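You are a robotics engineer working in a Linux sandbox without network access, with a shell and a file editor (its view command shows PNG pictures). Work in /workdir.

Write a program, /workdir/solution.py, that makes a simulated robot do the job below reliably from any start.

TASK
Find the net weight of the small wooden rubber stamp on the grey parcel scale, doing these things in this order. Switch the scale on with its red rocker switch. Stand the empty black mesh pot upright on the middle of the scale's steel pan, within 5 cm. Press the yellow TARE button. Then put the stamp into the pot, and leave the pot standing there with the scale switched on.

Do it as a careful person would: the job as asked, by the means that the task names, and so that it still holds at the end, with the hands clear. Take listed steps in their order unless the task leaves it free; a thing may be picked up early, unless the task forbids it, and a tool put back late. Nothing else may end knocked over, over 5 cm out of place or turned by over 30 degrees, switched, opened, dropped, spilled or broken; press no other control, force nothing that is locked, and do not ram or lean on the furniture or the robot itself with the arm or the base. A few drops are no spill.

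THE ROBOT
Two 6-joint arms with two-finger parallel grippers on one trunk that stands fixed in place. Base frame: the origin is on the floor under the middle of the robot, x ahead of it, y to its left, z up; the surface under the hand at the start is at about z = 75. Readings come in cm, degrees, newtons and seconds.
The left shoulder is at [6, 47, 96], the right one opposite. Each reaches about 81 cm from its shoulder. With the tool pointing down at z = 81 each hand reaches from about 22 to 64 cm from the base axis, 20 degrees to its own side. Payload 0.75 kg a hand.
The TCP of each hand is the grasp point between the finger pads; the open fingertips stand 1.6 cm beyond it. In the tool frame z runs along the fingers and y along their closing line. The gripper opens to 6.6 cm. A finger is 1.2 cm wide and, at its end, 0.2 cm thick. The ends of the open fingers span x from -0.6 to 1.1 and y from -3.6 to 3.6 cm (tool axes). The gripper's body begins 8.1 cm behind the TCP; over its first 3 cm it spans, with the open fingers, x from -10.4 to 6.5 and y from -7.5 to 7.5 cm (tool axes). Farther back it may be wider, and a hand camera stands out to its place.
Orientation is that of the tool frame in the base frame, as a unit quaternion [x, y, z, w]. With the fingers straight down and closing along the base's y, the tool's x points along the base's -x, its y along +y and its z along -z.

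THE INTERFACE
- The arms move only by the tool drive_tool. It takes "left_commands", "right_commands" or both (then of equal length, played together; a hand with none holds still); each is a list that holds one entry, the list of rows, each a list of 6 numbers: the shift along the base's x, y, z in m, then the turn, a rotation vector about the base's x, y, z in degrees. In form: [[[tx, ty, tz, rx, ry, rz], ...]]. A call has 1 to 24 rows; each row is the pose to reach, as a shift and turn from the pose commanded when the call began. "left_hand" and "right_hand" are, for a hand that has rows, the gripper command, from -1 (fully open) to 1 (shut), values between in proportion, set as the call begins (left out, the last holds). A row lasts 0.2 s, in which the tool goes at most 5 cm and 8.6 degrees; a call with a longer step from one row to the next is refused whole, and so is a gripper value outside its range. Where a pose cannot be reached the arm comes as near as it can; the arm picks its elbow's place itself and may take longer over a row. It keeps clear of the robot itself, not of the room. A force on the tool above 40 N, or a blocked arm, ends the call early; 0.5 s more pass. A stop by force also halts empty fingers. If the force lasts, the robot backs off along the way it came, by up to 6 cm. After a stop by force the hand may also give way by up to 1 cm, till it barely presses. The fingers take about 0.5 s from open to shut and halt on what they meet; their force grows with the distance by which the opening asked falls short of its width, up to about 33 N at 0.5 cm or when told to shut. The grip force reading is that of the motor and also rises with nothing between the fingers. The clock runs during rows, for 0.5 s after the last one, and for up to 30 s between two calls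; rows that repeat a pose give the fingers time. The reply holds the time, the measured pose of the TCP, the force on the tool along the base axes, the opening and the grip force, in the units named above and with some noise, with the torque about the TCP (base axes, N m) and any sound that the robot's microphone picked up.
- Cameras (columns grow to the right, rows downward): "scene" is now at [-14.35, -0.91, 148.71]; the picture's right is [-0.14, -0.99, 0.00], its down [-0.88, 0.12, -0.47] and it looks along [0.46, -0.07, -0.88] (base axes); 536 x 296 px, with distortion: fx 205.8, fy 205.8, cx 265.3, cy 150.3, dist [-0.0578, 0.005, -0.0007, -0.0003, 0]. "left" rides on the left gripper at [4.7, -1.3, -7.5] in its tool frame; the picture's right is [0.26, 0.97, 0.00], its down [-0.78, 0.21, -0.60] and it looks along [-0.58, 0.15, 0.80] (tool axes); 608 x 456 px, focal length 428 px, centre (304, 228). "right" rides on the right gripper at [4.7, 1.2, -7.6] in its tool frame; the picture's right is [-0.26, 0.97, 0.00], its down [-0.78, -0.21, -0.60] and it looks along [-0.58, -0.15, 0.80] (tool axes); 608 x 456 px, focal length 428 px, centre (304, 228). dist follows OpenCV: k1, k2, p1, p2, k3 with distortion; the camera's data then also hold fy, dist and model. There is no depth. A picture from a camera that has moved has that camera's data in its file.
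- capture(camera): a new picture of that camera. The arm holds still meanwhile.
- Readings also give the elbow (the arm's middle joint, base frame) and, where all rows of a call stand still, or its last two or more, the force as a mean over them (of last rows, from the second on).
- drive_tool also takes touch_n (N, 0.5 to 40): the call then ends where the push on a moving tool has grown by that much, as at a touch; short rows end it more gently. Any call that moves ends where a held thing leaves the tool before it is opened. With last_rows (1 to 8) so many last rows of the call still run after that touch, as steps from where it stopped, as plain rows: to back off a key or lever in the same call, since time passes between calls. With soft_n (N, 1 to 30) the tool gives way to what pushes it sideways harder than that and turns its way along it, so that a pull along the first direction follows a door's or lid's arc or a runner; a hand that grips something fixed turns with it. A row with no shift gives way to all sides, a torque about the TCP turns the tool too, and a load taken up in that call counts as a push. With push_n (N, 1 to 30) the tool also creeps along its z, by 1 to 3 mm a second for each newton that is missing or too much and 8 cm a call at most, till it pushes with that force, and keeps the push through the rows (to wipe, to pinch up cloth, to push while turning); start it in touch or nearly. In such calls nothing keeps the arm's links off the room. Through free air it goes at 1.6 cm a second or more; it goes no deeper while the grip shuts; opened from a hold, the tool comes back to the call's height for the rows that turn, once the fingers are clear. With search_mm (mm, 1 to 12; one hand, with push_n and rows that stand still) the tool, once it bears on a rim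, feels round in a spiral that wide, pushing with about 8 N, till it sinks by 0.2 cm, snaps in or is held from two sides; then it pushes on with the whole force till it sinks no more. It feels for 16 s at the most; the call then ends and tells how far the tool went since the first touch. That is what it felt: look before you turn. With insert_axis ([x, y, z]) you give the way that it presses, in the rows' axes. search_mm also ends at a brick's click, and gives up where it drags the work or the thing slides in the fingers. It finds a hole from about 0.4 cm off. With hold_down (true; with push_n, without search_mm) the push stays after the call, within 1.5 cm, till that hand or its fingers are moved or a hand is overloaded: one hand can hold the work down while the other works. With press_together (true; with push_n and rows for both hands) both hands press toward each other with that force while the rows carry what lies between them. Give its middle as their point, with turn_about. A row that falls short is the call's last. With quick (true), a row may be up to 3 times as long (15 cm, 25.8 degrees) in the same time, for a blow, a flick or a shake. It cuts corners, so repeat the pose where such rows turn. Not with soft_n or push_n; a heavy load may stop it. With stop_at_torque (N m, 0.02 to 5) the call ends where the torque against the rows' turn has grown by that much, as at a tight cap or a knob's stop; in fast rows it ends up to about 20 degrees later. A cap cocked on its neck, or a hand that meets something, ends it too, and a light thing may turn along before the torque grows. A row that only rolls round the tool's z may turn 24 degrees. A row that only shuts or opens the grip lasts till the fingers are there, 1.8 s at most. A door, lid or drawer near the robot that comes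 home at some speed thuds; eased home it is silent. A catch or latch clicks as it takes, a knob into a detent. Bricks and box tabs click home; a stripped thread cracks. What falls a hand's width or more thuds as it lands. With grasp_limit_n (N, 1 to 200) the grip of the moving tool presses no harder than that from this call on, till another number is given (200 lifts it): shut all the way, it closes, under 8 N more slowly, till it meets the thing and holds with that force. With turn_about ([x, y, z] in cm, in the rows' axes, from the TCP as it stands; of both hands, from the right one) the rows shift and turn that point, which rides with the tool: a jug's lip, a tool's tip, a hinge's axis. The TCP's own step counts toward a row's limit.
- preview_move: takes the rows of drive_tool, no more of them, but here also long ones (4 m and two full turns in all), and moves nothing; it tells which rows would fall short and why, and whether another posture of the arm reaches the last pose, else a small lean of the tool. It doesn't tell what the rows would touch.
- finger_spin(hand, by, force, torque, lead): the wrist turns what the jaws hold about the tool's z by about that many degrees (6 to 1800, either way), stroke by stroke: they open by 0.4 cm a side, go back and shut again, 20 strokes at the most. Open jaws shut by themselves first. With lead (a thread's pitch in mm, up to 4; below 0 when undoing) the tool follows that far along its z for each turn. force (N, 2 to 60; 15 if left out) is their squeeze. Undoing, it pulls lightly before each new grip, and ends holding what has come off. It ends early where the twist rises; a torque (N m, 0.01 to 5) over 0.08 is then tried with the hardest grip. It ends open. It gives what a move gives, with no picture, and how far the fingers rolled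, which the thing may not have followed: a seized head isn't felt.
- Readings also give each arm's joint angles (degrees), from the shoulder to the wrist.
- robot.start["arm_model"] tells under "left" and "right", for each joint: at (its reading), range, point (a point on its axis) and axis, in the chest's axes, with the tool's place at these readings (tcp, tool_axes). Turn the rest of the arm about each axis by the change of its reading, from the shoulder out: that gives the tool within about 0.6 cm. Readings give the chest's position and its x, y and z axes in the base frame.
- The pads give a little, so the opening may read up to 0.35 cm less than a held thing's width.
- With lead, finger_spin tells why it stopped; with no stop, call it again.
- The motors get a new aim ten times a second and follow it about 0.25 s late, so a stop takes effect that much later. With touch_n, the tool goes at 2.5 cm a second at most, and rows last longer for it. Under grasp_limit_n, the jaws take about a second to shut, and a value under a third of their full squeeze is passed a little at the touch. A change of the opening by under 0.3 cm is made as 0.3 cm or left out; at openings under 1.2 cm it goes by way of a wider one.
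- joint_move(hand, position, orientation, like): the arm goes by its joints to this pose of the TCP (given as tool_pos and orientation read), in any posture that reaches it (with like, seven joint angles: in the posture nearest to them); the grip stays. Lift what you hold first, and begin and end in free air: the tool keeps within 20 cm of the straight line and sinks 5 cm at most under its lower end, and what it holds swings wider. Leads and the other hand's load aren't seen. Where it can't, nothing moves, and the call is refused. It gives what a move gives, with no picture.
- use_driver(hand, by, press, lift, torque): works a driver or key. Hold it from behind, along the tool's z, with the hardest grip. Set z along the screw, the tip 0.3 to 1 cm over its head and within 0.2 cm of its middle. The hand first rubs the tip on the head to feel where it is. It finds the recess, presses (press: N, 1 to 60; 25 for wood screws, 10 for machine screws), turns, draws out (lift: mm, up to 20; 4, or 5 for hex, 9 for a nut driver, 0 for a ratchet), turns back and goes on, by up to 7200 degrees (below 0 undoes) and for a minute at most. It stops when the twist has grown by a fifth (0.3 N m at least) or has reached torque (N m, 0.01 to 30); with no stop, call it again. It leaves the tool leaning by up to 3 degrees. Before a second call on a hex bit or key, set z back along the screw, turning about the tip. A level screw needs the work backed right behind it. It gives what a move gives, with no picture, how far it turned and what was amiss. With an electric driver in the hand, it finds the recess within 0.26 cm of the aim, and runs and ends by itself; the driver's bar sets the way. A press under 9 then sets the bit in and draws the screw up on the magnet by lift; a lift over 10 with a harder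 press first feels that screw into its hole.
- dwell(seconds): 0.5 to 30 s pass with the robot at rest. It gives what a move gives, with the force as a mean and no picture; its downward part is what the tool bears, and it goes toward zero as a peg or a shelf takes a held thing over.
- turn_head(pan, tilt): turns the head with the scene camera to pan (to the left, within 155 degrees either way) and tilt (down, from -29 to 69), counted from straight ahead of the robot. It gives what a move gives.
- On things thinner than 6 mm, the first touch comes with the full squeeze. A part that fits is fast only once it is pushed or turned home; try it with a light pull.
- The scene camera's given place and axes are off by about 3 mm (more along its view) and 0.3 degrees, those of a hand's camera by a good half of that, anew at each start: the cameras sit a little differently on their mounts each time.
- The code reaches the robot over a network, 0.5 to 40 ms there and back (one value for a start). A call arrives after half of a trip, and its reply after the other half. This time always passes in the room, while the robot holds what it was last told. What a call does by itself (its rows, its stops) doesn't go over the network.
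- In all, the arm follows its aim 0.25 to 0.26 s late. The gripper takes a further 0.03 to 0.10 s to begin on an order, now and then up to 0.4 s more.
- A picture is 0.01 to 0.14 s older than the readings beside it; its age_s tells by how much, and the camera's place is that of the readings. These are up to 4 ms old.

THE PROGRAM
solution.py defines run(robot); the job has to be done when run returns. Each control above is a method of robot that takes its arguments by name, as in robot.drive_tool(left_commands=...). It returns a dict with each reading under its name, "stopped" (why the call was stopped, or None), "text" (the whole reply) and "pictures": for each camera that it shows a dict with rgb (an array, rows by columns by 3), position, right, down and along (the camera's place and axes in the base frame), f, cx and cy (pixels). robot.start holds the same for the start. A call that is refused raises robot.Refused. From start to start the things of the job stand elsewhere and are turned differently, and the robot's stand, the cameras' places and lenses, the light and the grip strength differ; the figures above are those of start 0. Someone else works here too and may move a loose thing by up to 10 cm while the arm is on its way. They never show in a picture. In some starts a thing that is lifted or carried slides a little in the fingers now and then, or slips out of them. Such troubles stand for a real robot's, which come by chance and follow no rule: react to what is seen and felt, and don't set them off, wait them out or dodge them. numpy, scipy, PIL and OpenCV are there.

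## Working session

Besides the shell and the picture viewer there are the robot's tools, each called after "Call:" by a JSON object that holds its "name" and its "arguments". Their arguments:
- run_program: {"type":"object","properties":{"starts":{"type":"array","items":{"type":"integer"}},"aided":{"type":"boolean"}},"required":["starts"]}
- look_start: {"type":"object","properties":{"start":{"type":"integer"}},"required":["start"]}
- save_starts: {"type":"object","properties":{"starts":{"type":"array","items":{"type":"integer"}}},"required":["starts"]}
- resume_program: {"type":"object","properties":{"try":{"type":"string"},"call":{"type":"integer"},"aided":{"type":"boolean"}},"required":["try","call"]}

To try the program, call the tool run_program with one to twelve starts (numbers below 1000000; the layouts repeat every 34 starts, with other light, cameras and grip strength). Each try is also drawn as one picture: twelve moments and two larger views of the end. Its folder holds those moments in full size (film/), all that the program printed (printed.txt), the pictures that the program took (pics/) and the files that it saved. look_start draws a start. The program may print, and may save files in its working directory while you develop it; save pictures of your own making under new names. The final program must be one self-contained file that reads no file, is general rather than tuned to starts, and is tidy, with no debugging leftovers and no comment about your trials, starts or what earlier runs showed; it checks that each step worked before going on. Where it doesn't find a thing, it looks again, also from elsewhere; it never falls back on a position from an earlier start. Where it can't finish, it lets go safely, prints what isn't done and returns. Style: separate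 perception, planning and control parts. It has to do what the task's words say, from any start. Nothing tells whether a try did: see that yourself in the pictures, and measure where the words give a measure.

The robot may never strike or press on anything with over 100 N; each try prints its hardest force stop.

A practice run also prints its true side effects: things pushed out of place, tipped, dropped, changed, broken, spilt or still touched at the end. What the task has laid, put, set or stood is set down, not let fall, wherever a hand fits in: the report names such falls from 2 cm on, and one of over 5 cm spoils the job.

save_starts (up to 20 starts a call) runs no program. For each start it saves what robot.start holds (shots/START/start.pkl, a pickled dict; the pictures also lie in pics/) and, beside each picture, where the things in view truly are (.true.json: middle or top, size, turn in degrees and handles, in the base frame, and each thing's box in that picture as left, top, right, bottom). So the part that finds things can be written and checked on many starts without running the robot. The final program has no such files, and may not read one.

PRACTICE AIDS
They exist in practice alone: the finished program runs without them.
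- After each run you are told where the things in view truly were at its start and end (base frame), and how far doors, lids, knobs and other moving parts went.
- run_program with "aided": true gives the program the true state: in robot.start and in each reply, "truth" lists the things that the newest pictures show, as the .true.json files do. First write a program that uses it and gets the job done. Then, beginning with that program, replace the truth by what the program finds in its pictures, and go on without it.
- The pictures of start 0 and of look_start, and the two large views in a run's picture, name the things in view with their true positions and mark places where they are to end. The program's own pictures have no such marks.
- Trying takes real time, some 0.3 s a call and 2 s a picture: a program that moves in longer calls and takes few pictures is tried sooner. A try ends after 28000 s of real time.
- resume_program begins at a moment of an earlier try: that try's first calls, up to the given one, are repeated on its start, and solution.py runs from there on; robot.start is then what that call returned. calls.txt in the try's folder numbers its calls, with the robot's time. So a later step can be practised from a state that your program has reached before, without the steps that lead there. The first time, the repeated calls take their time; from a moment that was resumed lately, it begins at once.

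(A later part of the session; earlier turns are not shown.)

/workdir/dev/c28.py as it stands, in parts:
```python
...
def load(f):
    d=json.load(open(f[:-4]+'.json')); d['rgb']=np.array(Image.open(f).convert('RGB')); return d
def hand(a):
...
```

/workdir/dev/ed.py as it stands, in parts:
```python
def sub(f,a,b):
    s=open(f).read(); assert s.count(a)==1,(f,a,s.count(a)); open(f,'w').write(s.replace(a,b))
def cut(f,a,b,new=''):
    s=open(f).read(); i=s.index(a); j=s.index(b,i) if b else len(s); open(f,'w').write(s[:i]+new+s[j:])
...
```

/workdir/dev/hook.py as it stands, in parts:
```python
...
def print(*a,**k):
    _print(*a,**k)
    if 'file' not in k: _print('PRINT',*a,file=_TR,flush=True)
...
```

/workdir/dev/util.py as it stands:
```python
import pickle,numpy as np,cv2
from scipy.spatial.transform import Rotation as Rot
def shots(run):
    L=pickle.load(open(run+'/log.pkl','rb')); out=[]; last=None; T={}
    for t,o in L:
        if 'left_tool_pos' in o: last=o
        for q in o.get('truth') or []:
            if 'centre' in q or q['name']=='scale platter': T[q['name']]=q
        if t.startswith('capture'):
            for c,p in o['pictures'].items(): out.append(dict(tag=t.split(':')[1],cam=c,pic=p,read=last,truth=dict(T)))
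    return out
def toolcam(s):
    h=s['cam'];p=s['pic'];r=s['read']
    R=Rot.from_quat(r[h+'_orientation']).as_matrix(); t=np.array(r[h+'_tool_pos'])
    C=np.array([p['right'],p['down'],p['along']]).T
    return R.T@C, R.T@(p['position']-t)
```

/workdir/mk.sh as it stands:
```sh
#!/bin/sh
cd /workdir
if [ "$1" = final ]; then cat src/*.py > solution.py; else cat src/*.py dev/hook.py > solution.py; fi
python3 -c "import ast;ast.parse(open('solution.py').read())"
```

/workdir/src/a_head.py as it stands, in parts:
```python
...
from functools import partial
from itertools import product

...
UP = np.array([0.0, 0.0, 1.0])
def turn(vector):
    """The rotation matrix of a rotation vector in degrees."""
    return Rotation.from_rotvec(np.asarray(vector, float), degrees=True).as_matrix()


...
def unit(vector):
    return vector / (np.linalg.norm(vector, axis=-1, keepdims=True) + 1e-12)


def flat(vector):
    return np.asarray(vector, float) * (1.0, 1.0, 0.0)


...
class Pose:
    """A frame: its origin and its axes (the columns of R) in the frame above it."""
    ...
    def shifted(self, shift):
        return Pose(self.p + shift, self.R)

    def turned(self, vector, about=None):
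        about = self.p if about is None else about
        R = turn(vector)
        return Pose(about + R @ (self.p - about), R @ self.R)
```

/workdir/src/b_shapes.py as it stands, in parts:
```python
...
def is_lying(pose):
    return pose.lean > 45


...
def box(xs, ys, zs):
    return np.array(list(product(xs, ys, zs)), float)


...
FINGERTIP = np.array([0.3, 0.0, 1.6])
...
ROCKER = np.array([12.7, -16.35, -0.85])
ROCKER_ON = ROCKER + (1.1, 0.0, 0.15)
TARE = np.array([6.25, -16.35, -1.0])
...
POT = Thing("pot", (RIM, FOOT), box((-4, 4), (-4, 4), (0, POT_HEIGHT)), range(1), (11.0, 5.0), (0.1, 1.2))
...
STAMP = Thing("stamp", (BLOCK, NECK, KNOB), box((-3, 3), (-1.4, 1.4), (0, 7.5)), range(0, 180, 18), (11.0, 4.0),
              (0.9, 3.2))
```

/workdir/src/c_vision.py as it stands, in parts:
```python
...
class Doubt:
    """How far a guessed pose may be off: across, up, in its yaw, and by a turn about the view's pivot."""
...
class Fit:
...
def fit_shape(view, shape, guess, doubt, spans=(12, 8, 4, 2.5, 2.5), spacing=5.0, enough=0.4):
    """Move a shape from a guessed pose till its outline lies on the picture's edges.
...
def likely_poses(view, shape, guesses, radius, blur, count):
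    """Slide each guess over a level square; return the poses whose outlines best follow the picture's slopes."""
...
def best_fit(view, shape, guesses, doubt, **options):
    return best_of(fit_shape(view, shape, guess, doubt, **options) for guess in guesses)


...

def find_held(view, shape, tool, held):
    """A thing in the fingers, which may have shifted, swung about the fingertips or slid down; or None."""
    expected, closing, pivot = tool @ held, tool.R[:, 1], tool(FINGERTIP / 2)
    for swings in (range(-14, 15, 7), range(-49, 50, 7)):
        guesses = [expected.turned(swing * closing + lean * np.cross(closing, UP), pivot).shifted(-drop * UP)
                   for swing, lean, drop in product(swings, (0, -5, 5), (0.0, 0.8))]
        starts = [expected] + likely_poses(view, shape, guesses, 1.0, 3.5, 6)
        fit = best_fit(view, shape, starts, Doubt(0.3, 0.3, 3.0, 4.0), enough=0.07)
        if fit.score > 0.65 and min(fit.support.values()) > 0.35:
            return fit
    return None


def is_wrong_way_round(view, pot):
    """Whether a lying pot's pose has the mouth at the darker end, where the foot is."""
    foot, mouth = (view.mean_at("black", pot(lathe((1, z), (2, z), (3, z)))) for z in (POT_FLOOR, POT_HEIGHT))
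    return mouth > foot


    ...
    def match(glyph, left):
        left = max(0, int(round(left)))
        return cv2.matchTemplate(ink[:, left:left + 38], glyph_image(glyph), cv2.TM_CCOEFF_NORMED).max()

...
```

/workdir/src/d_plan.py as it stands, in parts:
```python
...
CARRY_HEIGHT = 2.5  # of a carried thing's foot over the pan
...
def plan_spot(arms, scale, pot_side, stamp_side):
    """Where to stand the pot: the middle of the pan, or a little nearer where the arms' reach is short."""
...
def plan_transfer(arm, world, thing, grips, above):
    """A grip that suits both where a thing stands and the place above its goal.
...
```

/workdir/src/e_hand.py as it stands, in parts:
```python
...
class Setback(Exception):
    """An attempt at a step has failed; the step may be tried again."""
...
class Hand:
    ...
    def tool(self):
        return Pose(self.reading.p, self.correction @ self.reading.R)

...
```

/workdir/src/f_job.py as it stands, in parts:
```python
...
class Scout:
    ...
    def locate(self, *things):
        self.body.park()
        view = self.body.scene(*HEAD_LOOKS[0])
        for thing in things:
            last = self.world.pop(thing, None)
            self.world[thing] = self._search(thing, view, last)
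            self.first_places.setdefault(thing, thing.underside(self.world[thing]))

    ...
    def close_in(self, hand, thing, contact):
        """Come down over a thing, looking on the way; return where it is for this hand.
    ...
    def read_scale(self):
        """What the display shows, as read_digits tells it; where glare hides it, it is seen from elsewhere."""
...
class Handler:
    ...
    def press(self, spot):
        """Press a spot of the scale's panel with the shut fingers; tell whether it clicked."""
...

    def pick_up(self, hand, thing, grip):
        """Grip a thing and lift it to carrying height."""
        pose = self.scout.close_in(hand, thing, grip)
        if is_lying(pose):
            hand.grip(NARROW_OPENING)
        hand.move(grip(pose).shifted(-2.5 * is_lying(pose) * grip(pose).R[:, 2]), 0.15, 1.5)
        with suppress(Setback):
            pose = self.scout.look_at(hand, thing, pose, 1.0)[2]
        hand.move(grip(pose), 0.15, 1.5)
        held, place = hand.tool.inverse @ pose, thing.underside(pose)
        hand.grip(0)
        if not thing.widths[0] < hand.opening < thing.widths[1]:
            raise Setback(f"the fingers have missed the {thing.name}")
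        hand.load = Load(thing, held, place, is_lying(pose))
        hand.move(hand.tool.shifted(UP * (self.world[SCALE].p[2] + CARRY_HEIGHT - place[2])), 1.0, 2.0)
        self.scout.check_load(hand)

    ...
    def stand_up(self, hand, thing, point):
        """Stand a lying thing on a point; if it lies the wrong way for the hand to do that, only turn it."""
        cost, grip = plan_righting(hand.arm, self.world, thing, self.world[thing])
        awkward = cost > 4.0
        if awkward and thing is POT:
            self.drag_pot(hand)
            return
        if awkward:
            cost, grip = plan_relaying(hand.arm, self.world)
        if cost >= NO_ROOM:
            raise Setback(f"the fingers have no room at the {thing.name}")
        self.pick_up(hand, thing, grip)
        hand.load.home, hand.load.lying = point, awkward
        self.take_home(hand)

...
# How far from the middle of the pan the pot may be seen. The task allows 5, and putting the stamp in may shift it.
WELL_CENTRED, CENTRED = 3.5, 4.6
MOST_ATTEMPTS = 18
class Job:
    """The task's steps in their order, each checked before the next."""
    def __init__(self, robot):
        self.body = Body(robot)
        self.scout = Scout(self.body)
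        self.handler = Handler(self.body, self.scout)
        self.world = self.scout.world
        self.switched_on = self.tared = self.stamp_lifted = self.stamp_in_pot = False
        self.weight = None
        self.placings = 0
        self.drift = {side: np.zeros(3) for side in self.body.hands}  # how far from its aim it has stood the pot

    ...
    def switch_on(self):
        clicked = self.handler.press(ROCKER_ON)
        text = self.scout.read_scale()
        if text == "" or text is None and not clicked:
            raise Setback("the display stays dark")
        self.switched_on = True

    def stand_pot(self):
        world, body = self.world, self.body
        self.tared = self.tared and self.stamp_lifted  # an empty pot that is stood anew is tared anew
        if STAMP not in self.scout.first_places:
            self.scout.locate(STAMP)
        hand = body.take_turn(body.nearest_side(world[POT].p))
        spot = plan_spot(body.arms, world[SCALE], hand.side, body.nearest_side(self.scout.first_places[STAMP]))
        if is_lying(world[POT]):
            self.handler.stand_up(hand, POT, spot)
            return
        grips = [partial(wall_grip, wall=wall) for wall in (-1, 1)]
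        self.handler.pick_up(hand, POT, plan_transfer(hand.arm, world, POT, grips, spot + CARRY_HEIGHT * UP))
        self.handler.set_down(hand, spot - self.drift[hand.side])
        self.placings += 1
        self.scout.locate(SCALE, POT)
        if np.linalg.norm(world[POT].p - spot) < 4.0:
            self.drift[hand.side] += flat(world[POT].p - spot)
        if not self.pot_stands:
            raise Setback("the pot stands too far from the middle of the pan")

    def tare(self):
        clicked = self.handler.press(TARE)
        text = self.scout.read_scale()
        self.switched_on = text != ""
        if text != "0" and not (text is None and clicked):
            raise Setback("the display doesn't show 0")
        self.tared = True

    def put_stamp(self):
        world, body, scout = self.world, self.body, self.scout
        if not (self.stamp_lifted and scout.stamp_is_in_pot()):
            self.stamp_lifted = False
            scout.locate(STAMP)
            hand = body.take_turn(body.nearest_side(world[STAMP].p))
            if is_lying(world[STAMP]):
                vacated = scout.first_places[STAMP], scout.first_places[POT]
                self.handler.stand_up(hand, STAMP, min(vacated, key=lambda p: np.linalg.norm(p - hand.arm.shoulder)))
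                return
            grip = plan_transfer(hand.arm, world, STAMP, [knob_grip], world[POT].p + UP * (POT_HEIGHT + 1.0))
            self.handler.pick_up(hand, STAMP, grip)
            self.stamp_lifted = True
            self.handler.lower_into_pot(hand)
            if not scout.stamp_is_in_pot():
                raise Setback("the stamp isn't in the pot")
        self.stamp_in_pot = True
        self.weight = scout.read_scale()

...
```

View /workdir/m0.png

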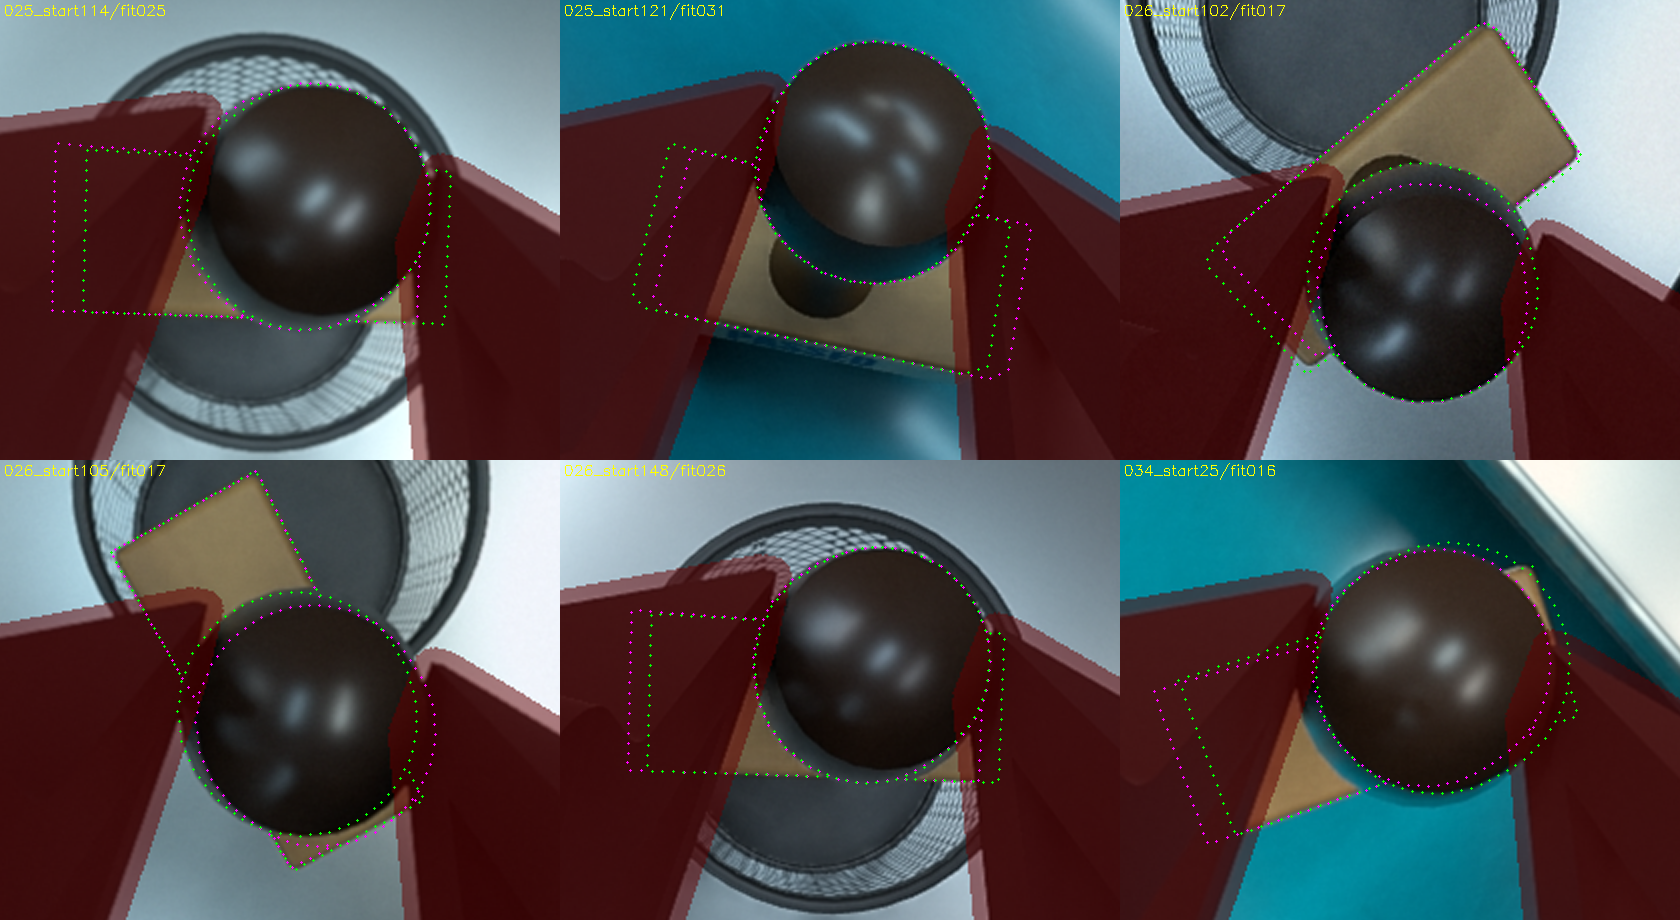

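```bash
cd /workdir/dev && cat > c33.py <<'E'
from lib import *
import glob,re,sys
num=r'\[\s*([-\d.]+)[, ]+([-\d.]+)[, ]+([-\d.]+)\s*\]'
class A: 
    def __init__(s,y): s.shoulder=np.array([6,y,96.])
arms={'left':A(47),'right':A(-47)}
B=[];E=[]
for R in sorted(glob.glob('/workdir/runs/026_start*')+glob.glob('/workdir/runs/034_start*')):
    s=None; pside=sside=None; done=False; corr=None
    for l in open(R+'/trace.txt'):
        if l.startswith('LOCATED'): a=[np.array(list(map(float,m))) for m in re.findall(num,l)]
        if 'correction' in l and not done: corr=l.split('correction')[1].strip()
        if l.startswith('LOCATED scale'):
            yaw=float(re.search(r'yaw (\S+)',l)[1])
            s=(a[0]+turn(UP*yaw)@(0,3.1,5.8),a[1])
        elif l.startswith('LOCATED stamp') and not sside: sside='left' if a[0][1]>0 else 'right'
        elif l.startswith('LOCATED pot'):
            if a[0][2]<79: pside='left' if a[0][1]>0 else 'right'; spot_s=s
            elif not done:
                done=True
                spot=plan_spot(arms,Pose(spot_s[0],np.eye(3)),pside,sside)
                r=unit(flat(spot-arms[pside].shoulder)); t=np.cross(UP,r)
                err=flat(a[0]-spot); bias=flat((a[0]-s[0])-(a[1]-s[1]))
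                print(R[-12:],pside,'dist %.1f'%np.linalg.norm(flat(spot-arms[pside].shoulder)),'shift',(spot-spot_s[0])[:2],'err rad %.1f tan %.1f'%(err@r,err@t),'true rad %.1f tan %.1f'%(flat(a[1]-spot)@r,flat(a[1]-spot)@t),'bias',bias[:2],'scale err',(s[0]-s[1])[:2],corr[:18])
                B.append(bias)
print(np.mean(B,0),np.std(B,0))
E
python3 c33.py
```

```text
026_start102 right dist 60.8 shift [0. 0.] err rad -0.4 tan -0.8 true rad -0.2 tan -1.0 bias [0.1  0.04] scale err [-0.31 -0.06] [-0.82  2.3   0.03
026_start103 right dist 66.9 shift [-0.92 -1.38] err rad 0.4 tan 0.9 true rad 0.4 tan 0.7 bias [ 0.15 -0.02] scale err [-0.28  0.13] [-1.87  0.17  0.  
026_start104 right dist 57.4 shift [-0.23  0.23] err rad 0.0 tan 0.2 true rad 0.3 tan 0.1 bias [ 0.08 -0.02] scale err [-0.4  -0.13] [-0.73 -1.15 -0.  
026_start105 right dist 50.5 shift [-0.23  0.23] err rad -0.2 tan -1.7 true rad -0.8 tan -1.0 bias [ 0.37 -0.07] scale err [0.47 0.16] [0.3  2.14 0.  ] t
026_start108 right dist 66.9 shift [-1.84  1.38] err rad -0.3 tan -0.9 true rad -0.2 tan -0.5 bias [0.37 0.07] scale err [-0.23 -0.39] [1.01 1.85 0.04] t
026_start148 right dist 71.8 shift [-2.07  0.92] err rad -0.6 tan 2.5 true rad -0.9 tan 2.2 bias [0.47 0.12] scale err [-0.49  0.34] [-0.36 -3.58 -0.03
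026_start149 right dist 71.0 shift [-1.38 -1.84] err rad 0.1 tan -0.8 true rad -0.5 tan -0.9 bias [ 0.13 -0.04] scale err [0.1  0.62] [ 2.26 -0.06  0.01
026_start151 right dist 69.7 shift [-2.07  0.92] err rad -0.6 tan -0.4 true rad -0.9 tan -0.1 bias [ 0.39 -0.04] scale err [0.09 0.07] [-0.04 -0.63  0.  
026_start152 right dist 64.4 shift [-1.84  1.38] err rad 0.6 tan -0.9 true rad 0.1 tan -0.1 bias [ 0.32 -0.11] scale err [ 0.62 -0.13] [ 1.12 -1.24  0.  
026_start156 right dist 67.6 shift [-2.07  0.92] err rad 0.1 tan -1.1 true rad -0.3 tan -0.8 bias [0.37 0.08] scale err [0.09 0.07] [1.77 1.51 0.01] t
026_start157 right dist 59.0 shift [-0.92  1.38] err rad 0.0 tan 0.1 true rad 0.1 tan 0.3 bias [ 0.21 -0.04] scale err [-0.11 -0.13] [ 1.53  0.5  -0.  
026_start159 right dist 68.0 shift [-1.61 -1.15] err rad -1.1 tan -0.4 true rad -0.4 tan -0.2 bias [0.39 0.01] scale err [-0.68 -0.73] [0.74 1.64 0.01] t
/034_start24 right dist 60.1 shift [-1.38  1.84] err rad -0.3 tan -0.1 true rad -0.1 tan -0.5 bias [ 0.18 -0.04] scale err [-0.6   0.16] [ 1.72  0.62 -0.  
/034_start25 right dist 70.5 shift [-2.3  0. ] err rad -1.8 tan -0.9 true rad -1.2 tan -0.7 bias [0.1 0.1] scale err [-0.38 -0.59] [2.1  2.45 0.01] t
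/034_start28 right dist 72.2 shift [-2.07  0.92] err rad 0.7 tan 2.1 true rad 0.3 tan 2.2 bias [ 0.21 -0.06] scale err [0.18 0.27] [-4.33 -1.17  0.05
/034_start29 right dist 70.8 shift [-2.3  0. ] err rad -0.5 tan 1.1 true rad -0.6 tan 1.2 bias [ 0.26 -0.06] scale err [-0.09  0.13] [-0.4  -0.64 -0.  
/034_start30 right dist 64.7 shift [-0.46 -0.69] err rad -0.1 tan 0.3 true rad 0.4 tan 0.1 bias [0.02 0.06] scale err [-0.5  -0.32] [-0.99 -1.85 -0.  
/034_start32 right dist 57.0 shift [-1.38  1.84] err rad 0.7 tan 0.7 true rad 0.1 tan 0.6 bias [ 0.3  -0.07] scale err [0.06 0.63] [ 3.13 -1.18  0.02
[ 0.25 -0.    0.  ] [0.13 0.07 0.  ]
```

```bash
cd /workdir && python3 - <<'E'
L=[l.split() for l in open('runs/033_start30/calls.txt')]
t=0;o=[]
for l in L:
    try: n=int(l[0]); x=float(l[1])
    except: print(l); continue
    o.append('%d:%s%.1f'%(n,l[3][0],x-t)+('*'+' '.join(l[4:]) if len(l)>4 else '')); t=x
print(' '.join(o))
E
cat dev/ed.py
```

```text
1:d3.5 2:d2.4 3:t1.1 4:c0.0 5:d6.3 6:d1.6 7:c0.0 8:d2.2 9:d1.6 10:d1.5 11:c0.0 12:d5.4 13:d2.1 14:d1.1 15:d1.2 16:d1.1 17:d1.1 18:d1.1 19:d1.2 20:d1.1 21:d1.1 22:d1.0 23:d1.5 24:d1.5 25:d1.9 26:d1.9 27:d1.4 28:c0.0 29:d1.9 30:d2.9 31:c0.0 32:c0.8 33:d7.6 34:c0.0 35:d2.8 36:d1.6 37:d1.5 38:d1.5 39:d1.6 40:c0.0 41:d2.3 42:d1.5 43:c0.0 44:d1.7 45:d1.7 46:c0.1 47:d4.1 48:c0.0 49:d2.0 50:c0.0 51:d1.6 52:d1.1 53:d1.1 54:d1.2 55:d1.1 56:d1.1 57:d1.1 58:d2.2 59:d1.5 60:d1.4 61:d1.3 62:d4.1 63:c0.1 64:c1.4 65:d3.5 66:d1.5 67:c0.0 68:d2.2 69:c0.0 70:d1.8 71:d2.2 72:d1.5 73:d1.1 74:d1.1 75:d1.1 76:d1.2 77:d1.9 78:d1.5 79:d1.6 80:d1.8 81:d1.8 82:d1.3 83:c0.0 84:d1.9 85:d2.9 86:c0.0 87:c0.9 88:d5.5 89:d5.0 90:d1.3 91:c0.0 92:d2.6 93:d1.5 94:d1.5 95:c0.1 96:d2.4 97:c0.1 98:d1.9 99:d1.3 100:d1.9 101:c0.1 102:d4.0 103:d1.9 104:d1.8 105:c0.0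 106:c0.4 107:d2.4 108:c0.0 109:c0.4 110:d1.7 111:d1.5 112:d1.6 113:c0.0 114:c0.4 115:d2.5 116:d1.5 117:d1.6 118:c0.0 119:c0.5 120:d3.4 121:d1.2 122:d1.1 123:d1.1 124:d1.2 125:d1.1 126:d1.1 127:d1.1 128:d1.2 129:d5.9 130:d3.1 131:d1.4 132:d1.6 133:c0.0 134:d3.1 135:d1.5 136:c0.0 137:d2.8 138:d2.7 139:c0.1
def sub(f,a,b):
    s=open(f).read(); assert s.count(a)==1,(f,a,s.count(a)); open(f,'w').write(s.replace(a,b))
def cut(f,a,b,new=''):
    s=open(f).read(); i=s.index(a); j=s.index(b,i) if b else len(s); open(f,'w').write(s[:i]+new+s[j:])
A,S,V,P,H,J=['/workdir/src/'+n+'.py' for n in('a_head','b_shapes','c_vision','d_plan','e_hand','f_job')]
```

```bash
cd /workdir && cat > solution.py <<'E'
def run(robot):
    print([l for l in robot.start["text"].splitlines() if not l.startswith(("right_", "chest", "head"))])
    print([q for q in robot.start.get("truth", []) if "switch" in q["name"]])
E
```

```text
(no output)
```

Call:
{"name": "resume_program", "arguments": {"try": "033_start30", "call": 21, "aided": true}}

```text
start 30: the program ran to its end; ended at 37 s after 0 calls; force stops 0; side effects: scale is still touched; scale switch is still touched; picture: runs/035_start30/film.png
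truly, at the start (base frame, cm): scale switch middle [32.6, 22.3, 79.5], turned to -8.0 degrees (shut -8.0, open 8.0); pen pot middle [52.0, -22.5, 79.9], turned 105.0 degrees; scale platter top [45.4, 6.1, 80.8], turned -179.0 degrees; tare button middle [39.0, 22.4, 79.5], slid to -0.0 (shut 0.0, open 0.3); rubber stamp middle [48.3, 37.5, 78.7], turned 33.0 degrees; pen pot top [52.0, -22.5, 75.4], turned 105.0 degrees; parcel scale middle [45.4, 9.1, 77.9], turned -179.0 degrees; sleeve snippet middle [60.8, 33.6, 75.1], turned -90.0 degrees
truly, at the end (base frame, cm): pen pot middle [52.0, -22.5, 79.9], turned 105.0 degrees; scale platter top [45.4, 6.1, 80.8], turned -179.0 degrees; tare button middle [39.0, 22.4, 79.5], slid to -0.0 (shut 0.0, open 0.3); rubber stamp middle [48.3, 37.5, 78.7], turned 33.0 degrees; pen pot top [52.0, -22.5, 75.4], turned 105.0 degrees; parcel scale middle [45.4, 9.1, 77.9], turned -179.0 degrees; sleeve snippet middle [60.8, 33.6, 75.1], turned -90.0 degrees; marker pen middle [45.0, 55.0, 75.9], turned -90.0 degrees
truly, parts that move: scale switch turns from -8 (shut) to 8 (open) degrees: -8 at the start, -8 to 4.4 on the way, 4.4 at the end; tare button slides from 0 (shut) to 3 (open) mm: -0 at the start, -0 to -0 on the way, -0 at the end
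['time: 36.7', 'left_tool_pos: [30.83, 22.93, 80.86]', 'left_orientation: [0.735, -0.671, 0.095, 0.013]', 'left_wrist_force: [-15.4, 11.8, 30.9]', 'left_mean force: [-15.14, 11.2, 30.51]', 'left_wrist_torque: [0.64, 0.47, -0.03]', 'left_opening: 0.0', 'left_grasp_force: 23.8', 'left_joint angles: [43.4, 12.3, 0.0, 129.5, 2.9, 27.3, 136.1]', 'left_elbow: [14.88, 38.61, 123.99]', "left joints allow a turn about the tool's z of: [310.0, -40.0]"]
[{'name': 'scale switch', 'centre': [32.5, 22.3, 79.5], 'moves': 'turns', 'axis': [0.01, -1.0, 0.0], 'pivot': [32.5, 22.3, 79.4], 'now': 4.4, 'shut_open': [-8.0, 8.0]}]
```

Call:
{"name": "resume_program", "arguments": {"try": "033_start30", "call": 22, "aided": true}}

```text
start 30: the program ran to its end; ended at 38 s after 0 calls; force stops 1, the hardest at 50 N; side effects: scale is still touched; picture: runs/036_start30/film.png
truly, at the start (base frame, cm): scale switch middle [32.6, 22.3, 79.5], turned to -8.0 degrees (shut -8.0, open 8.0); pen pot middle [52.0, -22.5, 79.9], turned 105.0 degrees; scale platter top [45.4, 6.1, 80.8], turned -179.0 degrees; tare button middle [39.0, 22.4, 79.5], slid to -0.0 (shut 0.0, open 0.3); rubber stamp middle [48.3, 37.5, 78.7], turned 33.0 degrees; pen pot top [52.0, -22.5, 75.4], turned 105.0 degrees; parcel scale middle [45.4, 9.1, 77.9], turned -179.0 degrees; sleeve snippet middle [60.8, 33.6, 75.1], turned -90.0 degrees
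truly, at the end (base frame, cm): scale switch middle [32.6, 22.3, 79.5], turned to 8.0 degrees (shut -8.0, open 8.0); pen pot middle [52.0, -22.5, 79.9], turned 105.0 degrees; scale platter top [45.5, 6.1, 80.8], turned -179.0 degrees; tare button middle [39.1, 22.4, 79.5], slid to -0.0 (shut 0.0, open 0.3); parcel scale middle [45.4, 9.1, 77.9], turned -179.0 degrees; marker pen middle [45.0, 55.0, 75.9], turned -90.0 degrees
truly, parts that move: scale switch turns from -8 (shut) to 8 (open) degrees: -8 at the start, -8 to 8 on the way, 8 at the end; tare button slides from 0 (shut) to 3 (open) mm: -0 at the start, -0 to -0 on the way, -0 at the end
['time: 37.7', 'left_tool_pos: [30.73, 22.87, 80.9]', 'left_orientation: [0.733, -0.674, 0.095, 0.011]', 'left_wrist_force: [-8.7, 8.3, 17.3]', 'left_mean force: [-18.09, 13.79, 34.58]', 'left_wrist_torque: [0.38, 0.42, 0.06]', 'left_opening: 0.05', 'left_grasp_force: 1.4', 'left_joint angles: [43.7, 12.2, 0.0, 129.5, 2.4, 27.3, 136.4]', 'left_elbow: [14.78, 38.61, 124.09]', "left joints allow a turn about the tool's z of: [310.0, -40.0]", 'heard: click', 'stops so far: 1, the hardest at 50 N', 'stopped in row 3 (left hand): the force on the tool passed its limit at 50 N (the readings are from after the stop); the commanded pose is now the measured one']
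[{'name': 'scale switch', 'centre': [32.6, 22.3, 79.5], 'moves': 'turns', 'axis': [0.01, -1.0, 0.0], 'pivot': [32.6, 22.3, 79.4], 'now': 8.0, 'shut_open': [-8.0, 8.0]}]
```

```bash
cd /workdir/dev && cat > c34.py <<'E'
from lib import *
import glob,re,sys
for R in sorted(sum((glob.glob('/workdir/runs/%s_start*'%a) for a in sys.argv[1:]),[])):
    L=open(R+'/trace.txt').read().split('\n'); C=pickle.load(open(R+'/calls.pkl','rb')); out=[]
    for i,l in enumerate(L):
        if l.startswith('PUSH'):
            ns=[int(re.match(r' #(\d+)',x)[1]) for x in L[i-7:i] if x.startswith(' #')]
            side='left' if 'left_commands' in C[ns[-1]-1][1] else 'right'
            F=np.array([C[n-1][2][side+'_wrist_force'] for n in ns]); k=F[:,2].argmax(); o=C[ns[k]-1][2]
            T=Pose(np.array(o[side+'_tool_pos']),Rot.from_quat(o[side+'_orientation']).as_matrix())
            tr={}
            for c in C[:ns[-1]]:
                for q in c[2].get('truth') or []: tr[q['name']]=q
            sw=np.array(tr['scale switch']['centre']); ta=np.array(tr['tare button']['centre'])
            which='R' if np.linalg.norm(T.p-sw)<np.linalg.norm(T.p-ta) else 'T'
            along=unit(flat(sw-ta))
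            out.append('%s %s Fz %4.1f |F| %4.1f tilt %2.0f x.along %+.1f rad.along %+.1f'%(which,side[0],F[k,2],np.linalg.norm(F[k]),180-T.lean,T.R[:,0]@along,unit(flat(T.p-(6,47 if side=='left' else -47,0)))@along) if which=='R' else 'T Fz %.0f'%F[k,2])
    print(R[-12:],' | '.join(out))
E
python3 c34.py 025 026 034
```

```text
025_start114 R l Fz 12.3 |F| 12.3 tilt 12 x.along -0.0 rad.along -0.7 | T Fz 8
025_start115 R r Fz  7.5 |F| 11.4 tilt  8 x.along -0.3 rad.along -0.8 | T Fz 8
025_start116 R r Fz  7.9 |F|  8.6 tilt  8 x.along +0.0 rad.along -0.9 | T Fz 8
025_start117 R r Fz 12.9 |F| 12.9 tilt 10 x.along -0.1 rad.along -0.4 | T Fz 7
025_start118 R r Fz 17.7 |F| 18.4 tilt  7 x.along -0.3 rad.along -0.8 | T Fz 10
025_start119 R r Fz 11.3 |F| 11.6 tilt  7 x.along -0.0 rad.along -0.7 | T Fz 6
025_start120 R r Fz 10.1 |F| 10.4 tilt 10 x.along -0.1 rad.along -0.7 | T Fz 5
025_start121 R l Fz  8.5 |F| 11.2 tilt 22 x.along -0.3 rad.along -0.6 | T Fz 7
025_start122 R l Fz 14.8 |F| 18.8 tilt 24 x.along -0.5 rad.along -0.8 | T Fz 7
025_start123 R r Fz  7.5 |F|  8.4 tilt 28 x.along +0.9 rad.along +1.0 | T Fz 6
025_start124 R r Fz 13.3 |F| 13.6 tilt  7 x.along -0.2 rad.along -0.8 | T Fz 6
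025_start125 R r Fz 10.7 |F| 18.2 tilt 42 x.along -0.1 rad.along +0.9 | T Fz 7
026_start102 R l Fz  6.6 |F| 14.2 tilt 13 x.along -0.2 rad.along -0.6 | T Fz 7
026_start103 R r Fz  7.2 |F|  9.7 tilt 33 x.along +0.8 rad.along +0.8 | T Fz 6
026_start104 R l Fz 11.9 |F| 12.2 tilt 12 x.along -0.0 rad.along -0.7 | T Fz 9
026_start105 R l Fz  7.5 |F|  9.5 tilt 14 x.along -0.3 rad.along -0.7 | T Fz 6
026_start108 R l Fz  9.7 |F|  9.7 tilt  7 x.along +0.3 rad.along -0.1 | T Fz 6
026_start148 R l Fz 13.2 |F| 13.4 tilt 11 x.along -0.0 rad.along -0.7 | T Fz 7
026_start149 R r Fz  9.0 |F| 11.0 tilt  9 x.along -0.3 rad.along -0.9 | T Fz 7
026_start151 R r Fz 10.1 |F| 10.3 tilt 10 x.along -0.1 rad.along -0.4 | T Fz 7
026_start152 R r Fz 12.6 |F| 12.7 tilt  8 x.along -0.3 rad.along -0.8 | T Fz 7
026_start156 R l Fz 14.2 |F| 24.0 tilt 25 x.along -0.5 rad.along -0.8 | T Fz 6
026_start157 R r Fz  8.9 |F| 24.8 tilt 29 x.along +0.9 rad.along +1.0 | T Fz 7
026_start159 R r Fz 10.1 |F| 15.2 tilt 41 x.along -0.1 rad.along +0.9 | T Fz 7
/034_start24 R r Fz 11.7 |F| 14.8 tilt 16 x.along +0.5 rad.along +0.8 | T Fz 7
/034_start25 R r Fz 15.5 |F| 16.3 tilt 10 x.along -0.1 rad.along -0.7 | T Fz 7
/034_start28 R r Fz  6.4 |F|  7.0 tilt  7 x.along -0.0 rad.along -0.9 | T Fz 8
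/034_start29 R l Fz  7.5 |F|  8.3 tilt 13 x.along -0.9 rad.along -1.0 | T Fz 8
/034_start30 R l Fz 10.1 |F| 10.2 tilt 10 x.along -0.1 rad.along -0.7 | T Fz 8
/034_start32 R l Fz 29.6 |F| 36.8 tilt 13 x.along -0.0 rad.along -0.7 | R l Fz 11.6 |F| 11.7 tilt 12 x.along -0.0 rad.along -0.7 | T Fz 8
```

```bash
cd /workdir; grep -h 'ROCKER_ON =' dev/src_v*/b_shapes.py; sed -n 55,70p runs/034_start32/trace.txt | cut -c1-170; R=runs/034_start32; python3 dev/mont.py m0.png 2 1.0 $R/fit002_display.jpg $R/fit006_display.jpg
```

```text
ROCKER_ON = ROCKER + (0.8, 0.0, 0.1)
ROCKER_ON = ROCKER + (1.1, 0.0, 0.15)
ROCKER_ON = ROCKER + (1.1, 0.0, 0.15)
ROCKER_ON = ROCKER + (1.1, 0.0, 0.15)
ROCKER_ON = ROCKER + (1.1, 0.0, 0.15)
 #41 t=75.6 l n=3 d=[0. 0. 0.] g=1.00 -> [33.35, 11.36, 86.04] F [-0.7, 3.0, 2.7] op 0.0 20.7 e91 
 #42 t=77.8 l n=8 d=[-0.51 -0.34 -3.61]  -> [32.84, 11.09, 82.56] F [2.9, -3.5, 6.3] op 0.0 20.7 e94 
 #43 t=79.3 l n=5 d=[ 0.1  -0.18  0.08]  -> [32.78, 11.11, 82.42] F [-3.7, 7.3, 2.5] op 0.0 20.8 e94 
 #44 t=80.9 l n=5 d=[ 0.16 -0.22  0.18]  -> [32.91, 10.98, 82.42] F [-8.4, 13.9, 1.0] op 0.0 19.9 e93 
 #45 t=82.4 l n=5 d=[ 0.24 -0.44  1.33]  -> [32.9, 10.96, 82.41] F [1.2, -0.5, -5.7] op 0.0 20.0 e93 
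 #46 t=84.0 l n=5 d=[ 0.02 -0.04  0.19]  -> [32.96, 10.87, 82.42] F [3.3, -2.5, -7.5] op 0.0 20.6 e93 
 #47 t=85.1 l n=3 d=[-0.27  0.38 -1.72]  -> [33.12, 10.58, 82.49] F [3.7, -2.7, 4.9] op 0.0 20.6 e93 
 #48 t=86.2 l n=3 d=[-0.1   0.17 -0.25]  -> [33.07, 10.66, 82.4] F [1.6, -2.2, 3.9] op 0.0 20.5 e93 
 #49 t=87.4 l n=3 d=[-0.07  0.13 -0.25]  -> [32.95, 10.67, 82.18] F [1.4, -3.1, 4.8] op 0.0 20.1 e93 
 #50 t=88.5 l n=3 d=[ 0.01  0.12 -0.25]  -> [32.92, 10.78, 81.91] F [1.8, -1.0, 4.6] op 0.0 20.4 e93 
 #51 t=89.7 l n=3 d=[ 0.02  0.05 -0.25]  -> [32.9, 10.81, 81.81] F [0.9, -3.1, 8.8] op 0.0 20.4 e93 
 #52 t=90.8 l n=3 d=[ 0.04  0.04 -0.25]  -> [32.89, 10.81, 81.77] F [0.1, -1.5, 11.6] op 0.0 20.0 e93 
 #53 t=92.0 l n=3 d=[ 0.04  0.04 -0.25]  -> [32.78, 10.85, 81.42] F [-2.0, -1.2, 10.5] op 0.0 20.6 e94  heard: click
 #54 t=93.9 l n=7 d=[ 0.32 -0.93  3.22]  -> [32.83, 10.89, 82.26] F [-2.2, 0.9, -10.0] op 0.0 20.6 e93 
PUSH True
 #55 t=95.5 l n=5 d=[0.2  0.19 5.35]  -> [33.06, 10.76, 87.62] F [-1.0, 0.9, -9.4] op 0.0 20.4 e90 
```

View /workdir/m0.png

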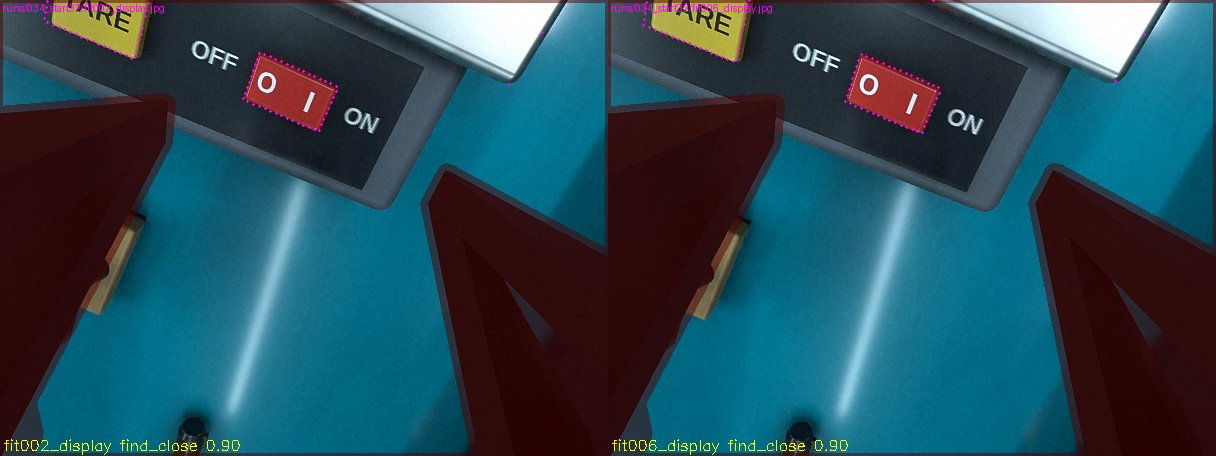

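```bash
cd /workdir/dev && python3 - <<'E'
from ed import *
sub(A,"from itertools import product","from itertools import cycle, product")
sub(S,"ROCKER_ON = ROCKER + (1.1, 0.0, 0.15)\n","ROCKER_ON = ROCKER + box((0.95, 0.7, 1.15), (0.0,), (0.15,))  # spots on its ON half, to be tried in turn\n")
cut(V,"def find_held(","def is_wrong_way_round",'''def find_held(view, shape, tool, held):
    """A thing in the fingers, which may have shifted, swung about the fingertips or slid down; or None.

    The fingers hide much of it, so a new pose has to fit clearly better than the known one."""
    expected, closing, pivot = tool @ held, tool.R[:, 1], tool(FINGERTIP / 2)
    doubt = Doubt(0.3, 0.3, 3.0, 4.0)
    known = fit_shape(view, shape, expected, doubt, enough=0.07)
    for swings in (range(-14, 15, 7), range(-49, 50, 7)):
        guesses = [expected.turned(swing * closing + lean * np.cross(closing, UP), pivot).shifted(-drop * UP)
                   for swing, lean, drop in product(swings, (0, -5, 5), (0.0, 0.8))]
        new = best_fit(view, shape, likely_poses(view, shape, guesses, 1.0, 3.5, 6), doubt, enough=0.07)
        fit = new if new.score > known.score + 0.06 else known
        if fit.score > 0.65 and min(fit.support.values()) > 0.35:
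            return fit
    return None


''')
sub(J,'''    def pick_up(self, hand, thing, grip):
        """Grip a thing and lift it to carrying height."""
        pose = self.scout.close_in(hand, thing, grip)
        if is_lying(pose):
''','''    def pick_up(self, hand, thing, grip, cramped=False):
        """Grip a thing and lift it to carrying height; where it is cramped, the fingers come down narrowed."""
        pose = self.scout.close_in(hand, thing, grip)
        if cramped:
''')
sub(J,"        self.pick_up(hand, thing, grip)\n        hand.load.home","        self.pick_up(hand, thing, grip, cramped=True)\n        hand.load.home")
sub(J,"WELL_CENTRED, CENTRED = 3.5, 4.6","WELL_CENTRED, CENTRED = 3.5, 4.4")
sub(J,"        self.placings = 0\n","        self.rocker_spots = cycle(ROCKER_ON)\n        self.placings = 0\n")
sub(J,"self.handler.press(ROCKER_ON)","self.handler.press(next(self.rocker_spots))")
sub(J,"        self.tared = self.tared and self.stamp_lifted  # an empty pot that is stood anew is tared anew\n","        self.tared = self.stamp_in_pot = False\n")
sub(J,'''        self.handler.pick_up(hand, POT, plan_transfer(hand.arm, world, POT, grips, spot + CARRY_HEIGHT * UP))
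''','''        grip = plan_transfer(hand.arm, world, POT, grips, spot + CARRY_HEIGHT * UP)
        self.handler.pick_up(hand, POT, grip, cramped=self.stamp_lifted)
''')
cut(J,"    def tare(self):","    def put_stamp",'''    def tare(self):
        """Press TARE, unless an earlier tare has to hold because the stamp already weighs on the pan."""
        if not self.stamp_lifted or self.scout.read_scale() in ("0", ""):
            clicked = self.handler.press(TARE)
            text = self.scout.read_scale()
            self.switched_on = text != ""
            if text != "0" and not (text is None and clicked):
                raise Setback("the display doesn't show 0")
        self.tared = True

''')
sub(J,"            self.stamp_lifted = False\n            scout.locate(STAMP)","            scout.locate(STAMP)")
E
cd .. && ./mk.sh && awk 'length>120' solution.py | head -3 | cut -c1-80; sed -n '/^def box/,+2p;/^ROCKER/p' src/b_shapes.py; sed -n '/def stand_pot/,/def attempt_next/p' src/f_job.py; tail -3 runs/034_start29/calls.txt; tail -3 runs/034_start32/calls.txt
```

```text
            if 'pictures' in oo: oo['pictures']={c:{a:b for a,b in p.items() if 
                ex=[l for l in o['text'].split('\n') if not l.startswith(('left_
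                _t(' #%d t=%.1f %s n=%d d=%s'%(s.n,o['time'],h[0],len(rows),np.a
def box(xs, ys, zs):
    return np.array(list(product(xs, ys, zs)), float)

ROCKER = np.array([12.7, -16.35, -0.85])
ROCKER_ON = ROCKER + box((0.95, 0.7, 1.15), (0.0,), (0.15,))  # spots on its ON half, to be tried in turn
    def stand_pot(self):
        world, body = self.world, self.body
        self.tared = self.stamp_in_pot = False
        if STAMP not in self.scout.first_places:
            self.scout.locate(STAMP)
        hand = body.take_turn(body.nearest_side(world[POT].p))
        spot = plan_spot(body.arms, world[SCALE], hand.side, body.nearest_side(self.scout.first_places[STAMP]))
        if is_lying(world[POT]):
            self.handler.stand_up(hand, POT, spot)
            return
        grips = [partial(wall_grip, wall=wall) for wall in (-1, 1)]
        grip = plan_transfer(hand.arm, world, POT, grips, spot + CARRY_HEIGHT * UP)
        self.handler.pick_up(hand, POT, grip, cramped=self.stamp_lifted)
        self.handler.set_down(hand, spot - self.drift[hand.side])
        self.placings += 1
        self.scout.locate(SCALE, POT)
        if np.linalg.norm(world[POT].p - spot) < 4.0:
            self.drift[hand.side] += flat(world[POT].p - spot)
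        if not self.pot_stands:
            raise Setback("the pot stands too far from the middle of the pan")

    def tare(self):
        """Press TARE, unless an earlier tare has to hold because the stamp already weighs on the pan."""
        if not self.stamp_lifted or self.scout.read_scale() in ("0", ""):
            clicked = self.handler.press(TARE)
            text = self.scout.read_scale()
            self.switched_on = text != ""
            if text != "0" and not (text is None and clicked):
                raise Setback("the display doesn't show 0")
        self.tared = True

    def put_stamp(self):
        world, body, scout = self.world, self.body, self.scout
        if not (self.stamp_lifted and scout.stamp_is_in_pot()):
            scout.locate(STAMP)
            hand = body.take_turn(body.nearest_side(world[STAMP].p))
            if is_lying(world[STAMP]):
                vacated = scout.first_places[STAMP], scout.first_places[POT]
                self.handler.stand_up(hand, STAMP, min(vacated, key=lambda p: np.linalg.norm(p - hand.arm.shoulder)))
                return
            grip = plan_transfer(hand.arm, world, STAMP, [knob_grip], world[POT].p + UP * (POT_HEIGHT + 1.0))
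            self.handler.pick_up(hand, STAMP, grip)
            self.stamp_lifted = True
            self.handler.lower_into_pot(hand)
            if not scout.stamp_is_in_pot():
                raise Setback("the stamp isn't in the pot")
        self.stamp_in_pot = True
        self.weight = scout.read_scale()

    def attempt_next_step(self):
151 242.4 s drive_tool
152 245.7 s drive_tool
153 245.7 s capture
169 258.1 s drive_tool
170 261.5 s drive_tool
171 261.5 s capture
```

```bash
cd /workdir && cat > dev/x6.py <<'E'
_ji=Job.__init__
def _jinit(self,robot):
    _ji(self,robot); self.switched_on=self.tared=self.stamp_lifted=self.stamp_in_pot=True
    self.scout.first_places[POT]=np.array([40,-30,75.]); self.scout.first_places[STAMP]=np.array([44,35,75.])
Job.__init__=_jinit
_sp=Job.stand_pot
def _stand(self):
    global CENTRED
    CENTRED=4.4; _sp(self)
Job.stand_pot=_stand
CENTRED=1.0
MOST_ATTEMPTS=7
E
./mk.sh; cat dev/x6.py >> solution.py
```

```text
(no output)
```

Call:
{"name": "resume_program", "arguments": {"try": "034_start29", "call": 153, "aided": true}}

```text
start 29: the program ran to its end; ended at 335 s after 61 calls; force stops 0; side effects: none; picture: runs/037_start29/film.png
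truly, at the start (base frame, cm): scale switch middle [49.8, 27.0, 79.8], turned to -8.0 degrees (shut -8.0, open 8.0); pen pot middle [31.8, -21.7, 79.9], turned -29.0 degrees; scale platter top [54.4, 6.7, 80.9], turned 155.0 degrees; tare button middle [55.7, 24.2, 79.8], slid to -0.0 (shut 0.0, open 0.3); rubber stamp middle [44.5, 43.6, 78.7], turned -63.0 degrees; pen pot top [31.8, -21.7, 75.4], turned -29.0 degrees; parcel scale middle [55.7, 9.5, 78.1], turned 155.0 degrees; sleeve snippet middle [60.8, 33.6, 75.1], turned -90.0 degrees
truly, at the end (base frame, cm): scale switch middle [49.8, 27.0, 79.8], turned to 8.0 degrees (shut -8.0, open 8.0); pen pot middle [52.9, 8.5, 85.8], turned -11.0 degrees; tare button middle [55.7, 24.2, 79.8], slid to -0.0 (shut 0.0, open 0.3); rubber stamp middle [53.0, 8.7, 85.1], turned -69.0 degrees; pen pot top [52.9, 8.5, 81.3], turned -11.0 degrees; marker pen middle [45.0, 55.0, 75.9], turned -90.0 degrees
truly, parts that move: scale switch turns from -8 (shut) to 8 (open) degrees: -8 at the start, -8 to 8 on the way, 8 at the end; tare button slides from 0 (shut) to 3 (open) mm: -0 at the start, -0 to 2.7 on the way, -0 at the end; pressure roller turns from 0 (shut) to 360 (open) degrees: 0 at the start, 0 to 0 on the way, 0 at the end; tape hub turns from 0 (shut) to 360 (open) degrees: 0 at the start, 0 to 0 on the way, 0 at the end; tape brake turns from 0 (shut) to 7 (open) degrees: -0 at the start, -0 to -0 on the way, -0 at the end
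The stamp's net weight is 35 g.
```

Call:
{"name": "resume_program", "arguments": {"try": "034_start32", "call": 171, "aided": true}}

```text
start 32: the program ran to its end; ended at 335 s after 53 calls; force stops 0; side effects: none; picture: runs/038_start32/film.png
truly, at the start (base frame, cm): scale switch middle [34.5, 10.5, 79.6], turned to -8.0 degrees (shut -8.0, open 8.0); pen pot middle [40.2, -31.6, 79.9], turned 18.0 degrees; scale platter top [45.4, -7.1, 81.0], turned 174.0 degrees; tare button middle [41.0, 9.9, 79.6], slid to -0.0 (shut 0.0, open 0.3); rubber stamp middle [42.0, 22.1, 78.7], turned 77.0 degrees; pen pot top [40.2, -31.6, 75.4], turned 18.0 degrees; parcel scale middle [45.8, -4.1, 78.1], turned 174.0 degrees; sleeve snippet middle [50.8, 18.6, 75.1], turned -90.0 degrees
truly, at the end (base frame, cm): scale switch middle [34.5, 10.5, 79.6], turned to 8.0 degrees (shut -8.0, open 8.0); pen pot middle [44.0, -4.3, 85.8], turned 59.0 degrees; scale platter top [45.4, -7.1, 81.0], turned 174.0 degrees; tare button middle [41.0, 9.9, 79.6], slid to -0.0 (shut 0.0, open 0.3); rubber stamp middle [43.6, -4.4, 85.1], turned 83.0 degrees; pen pot top [44.1, -4.3, 81.3], turned 59.0 degrees; marker pen middle [35.0, 40.0, 75.9], turned -90.0 degrees; sleeve offcut middle [58.5, -45.9, 74.7], turned -90.0 degrees; sleeve offcut middle [60.4, 37.7, 75.6], turned -90.0 degrees
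truly, parts that move: scale switch turns from -8 (shut) to 8 (open) degrees: -8 at the start, -8 to 8 on the way, 8 at the end; tare button slides from 0 (shut) to 3 (open) mm: -0 at the start, -0 to 3 on the way, -0 at the end; pressure roller turns from 0 (shut) to 360 (open) degrees: 0 at the start, 0 to 0 on the way, 0 at the end; tape hub turns from 0 (shut) to 360 (open) degrees: 0 at the start, 0 to 0 on the way, 0 at the end; tape brake turns from 0 (shut) to 7 (open) degrees: -0 at the start, -0 to -0 on the way, -0 at the end
The stamp's net weight is 35 g.
```

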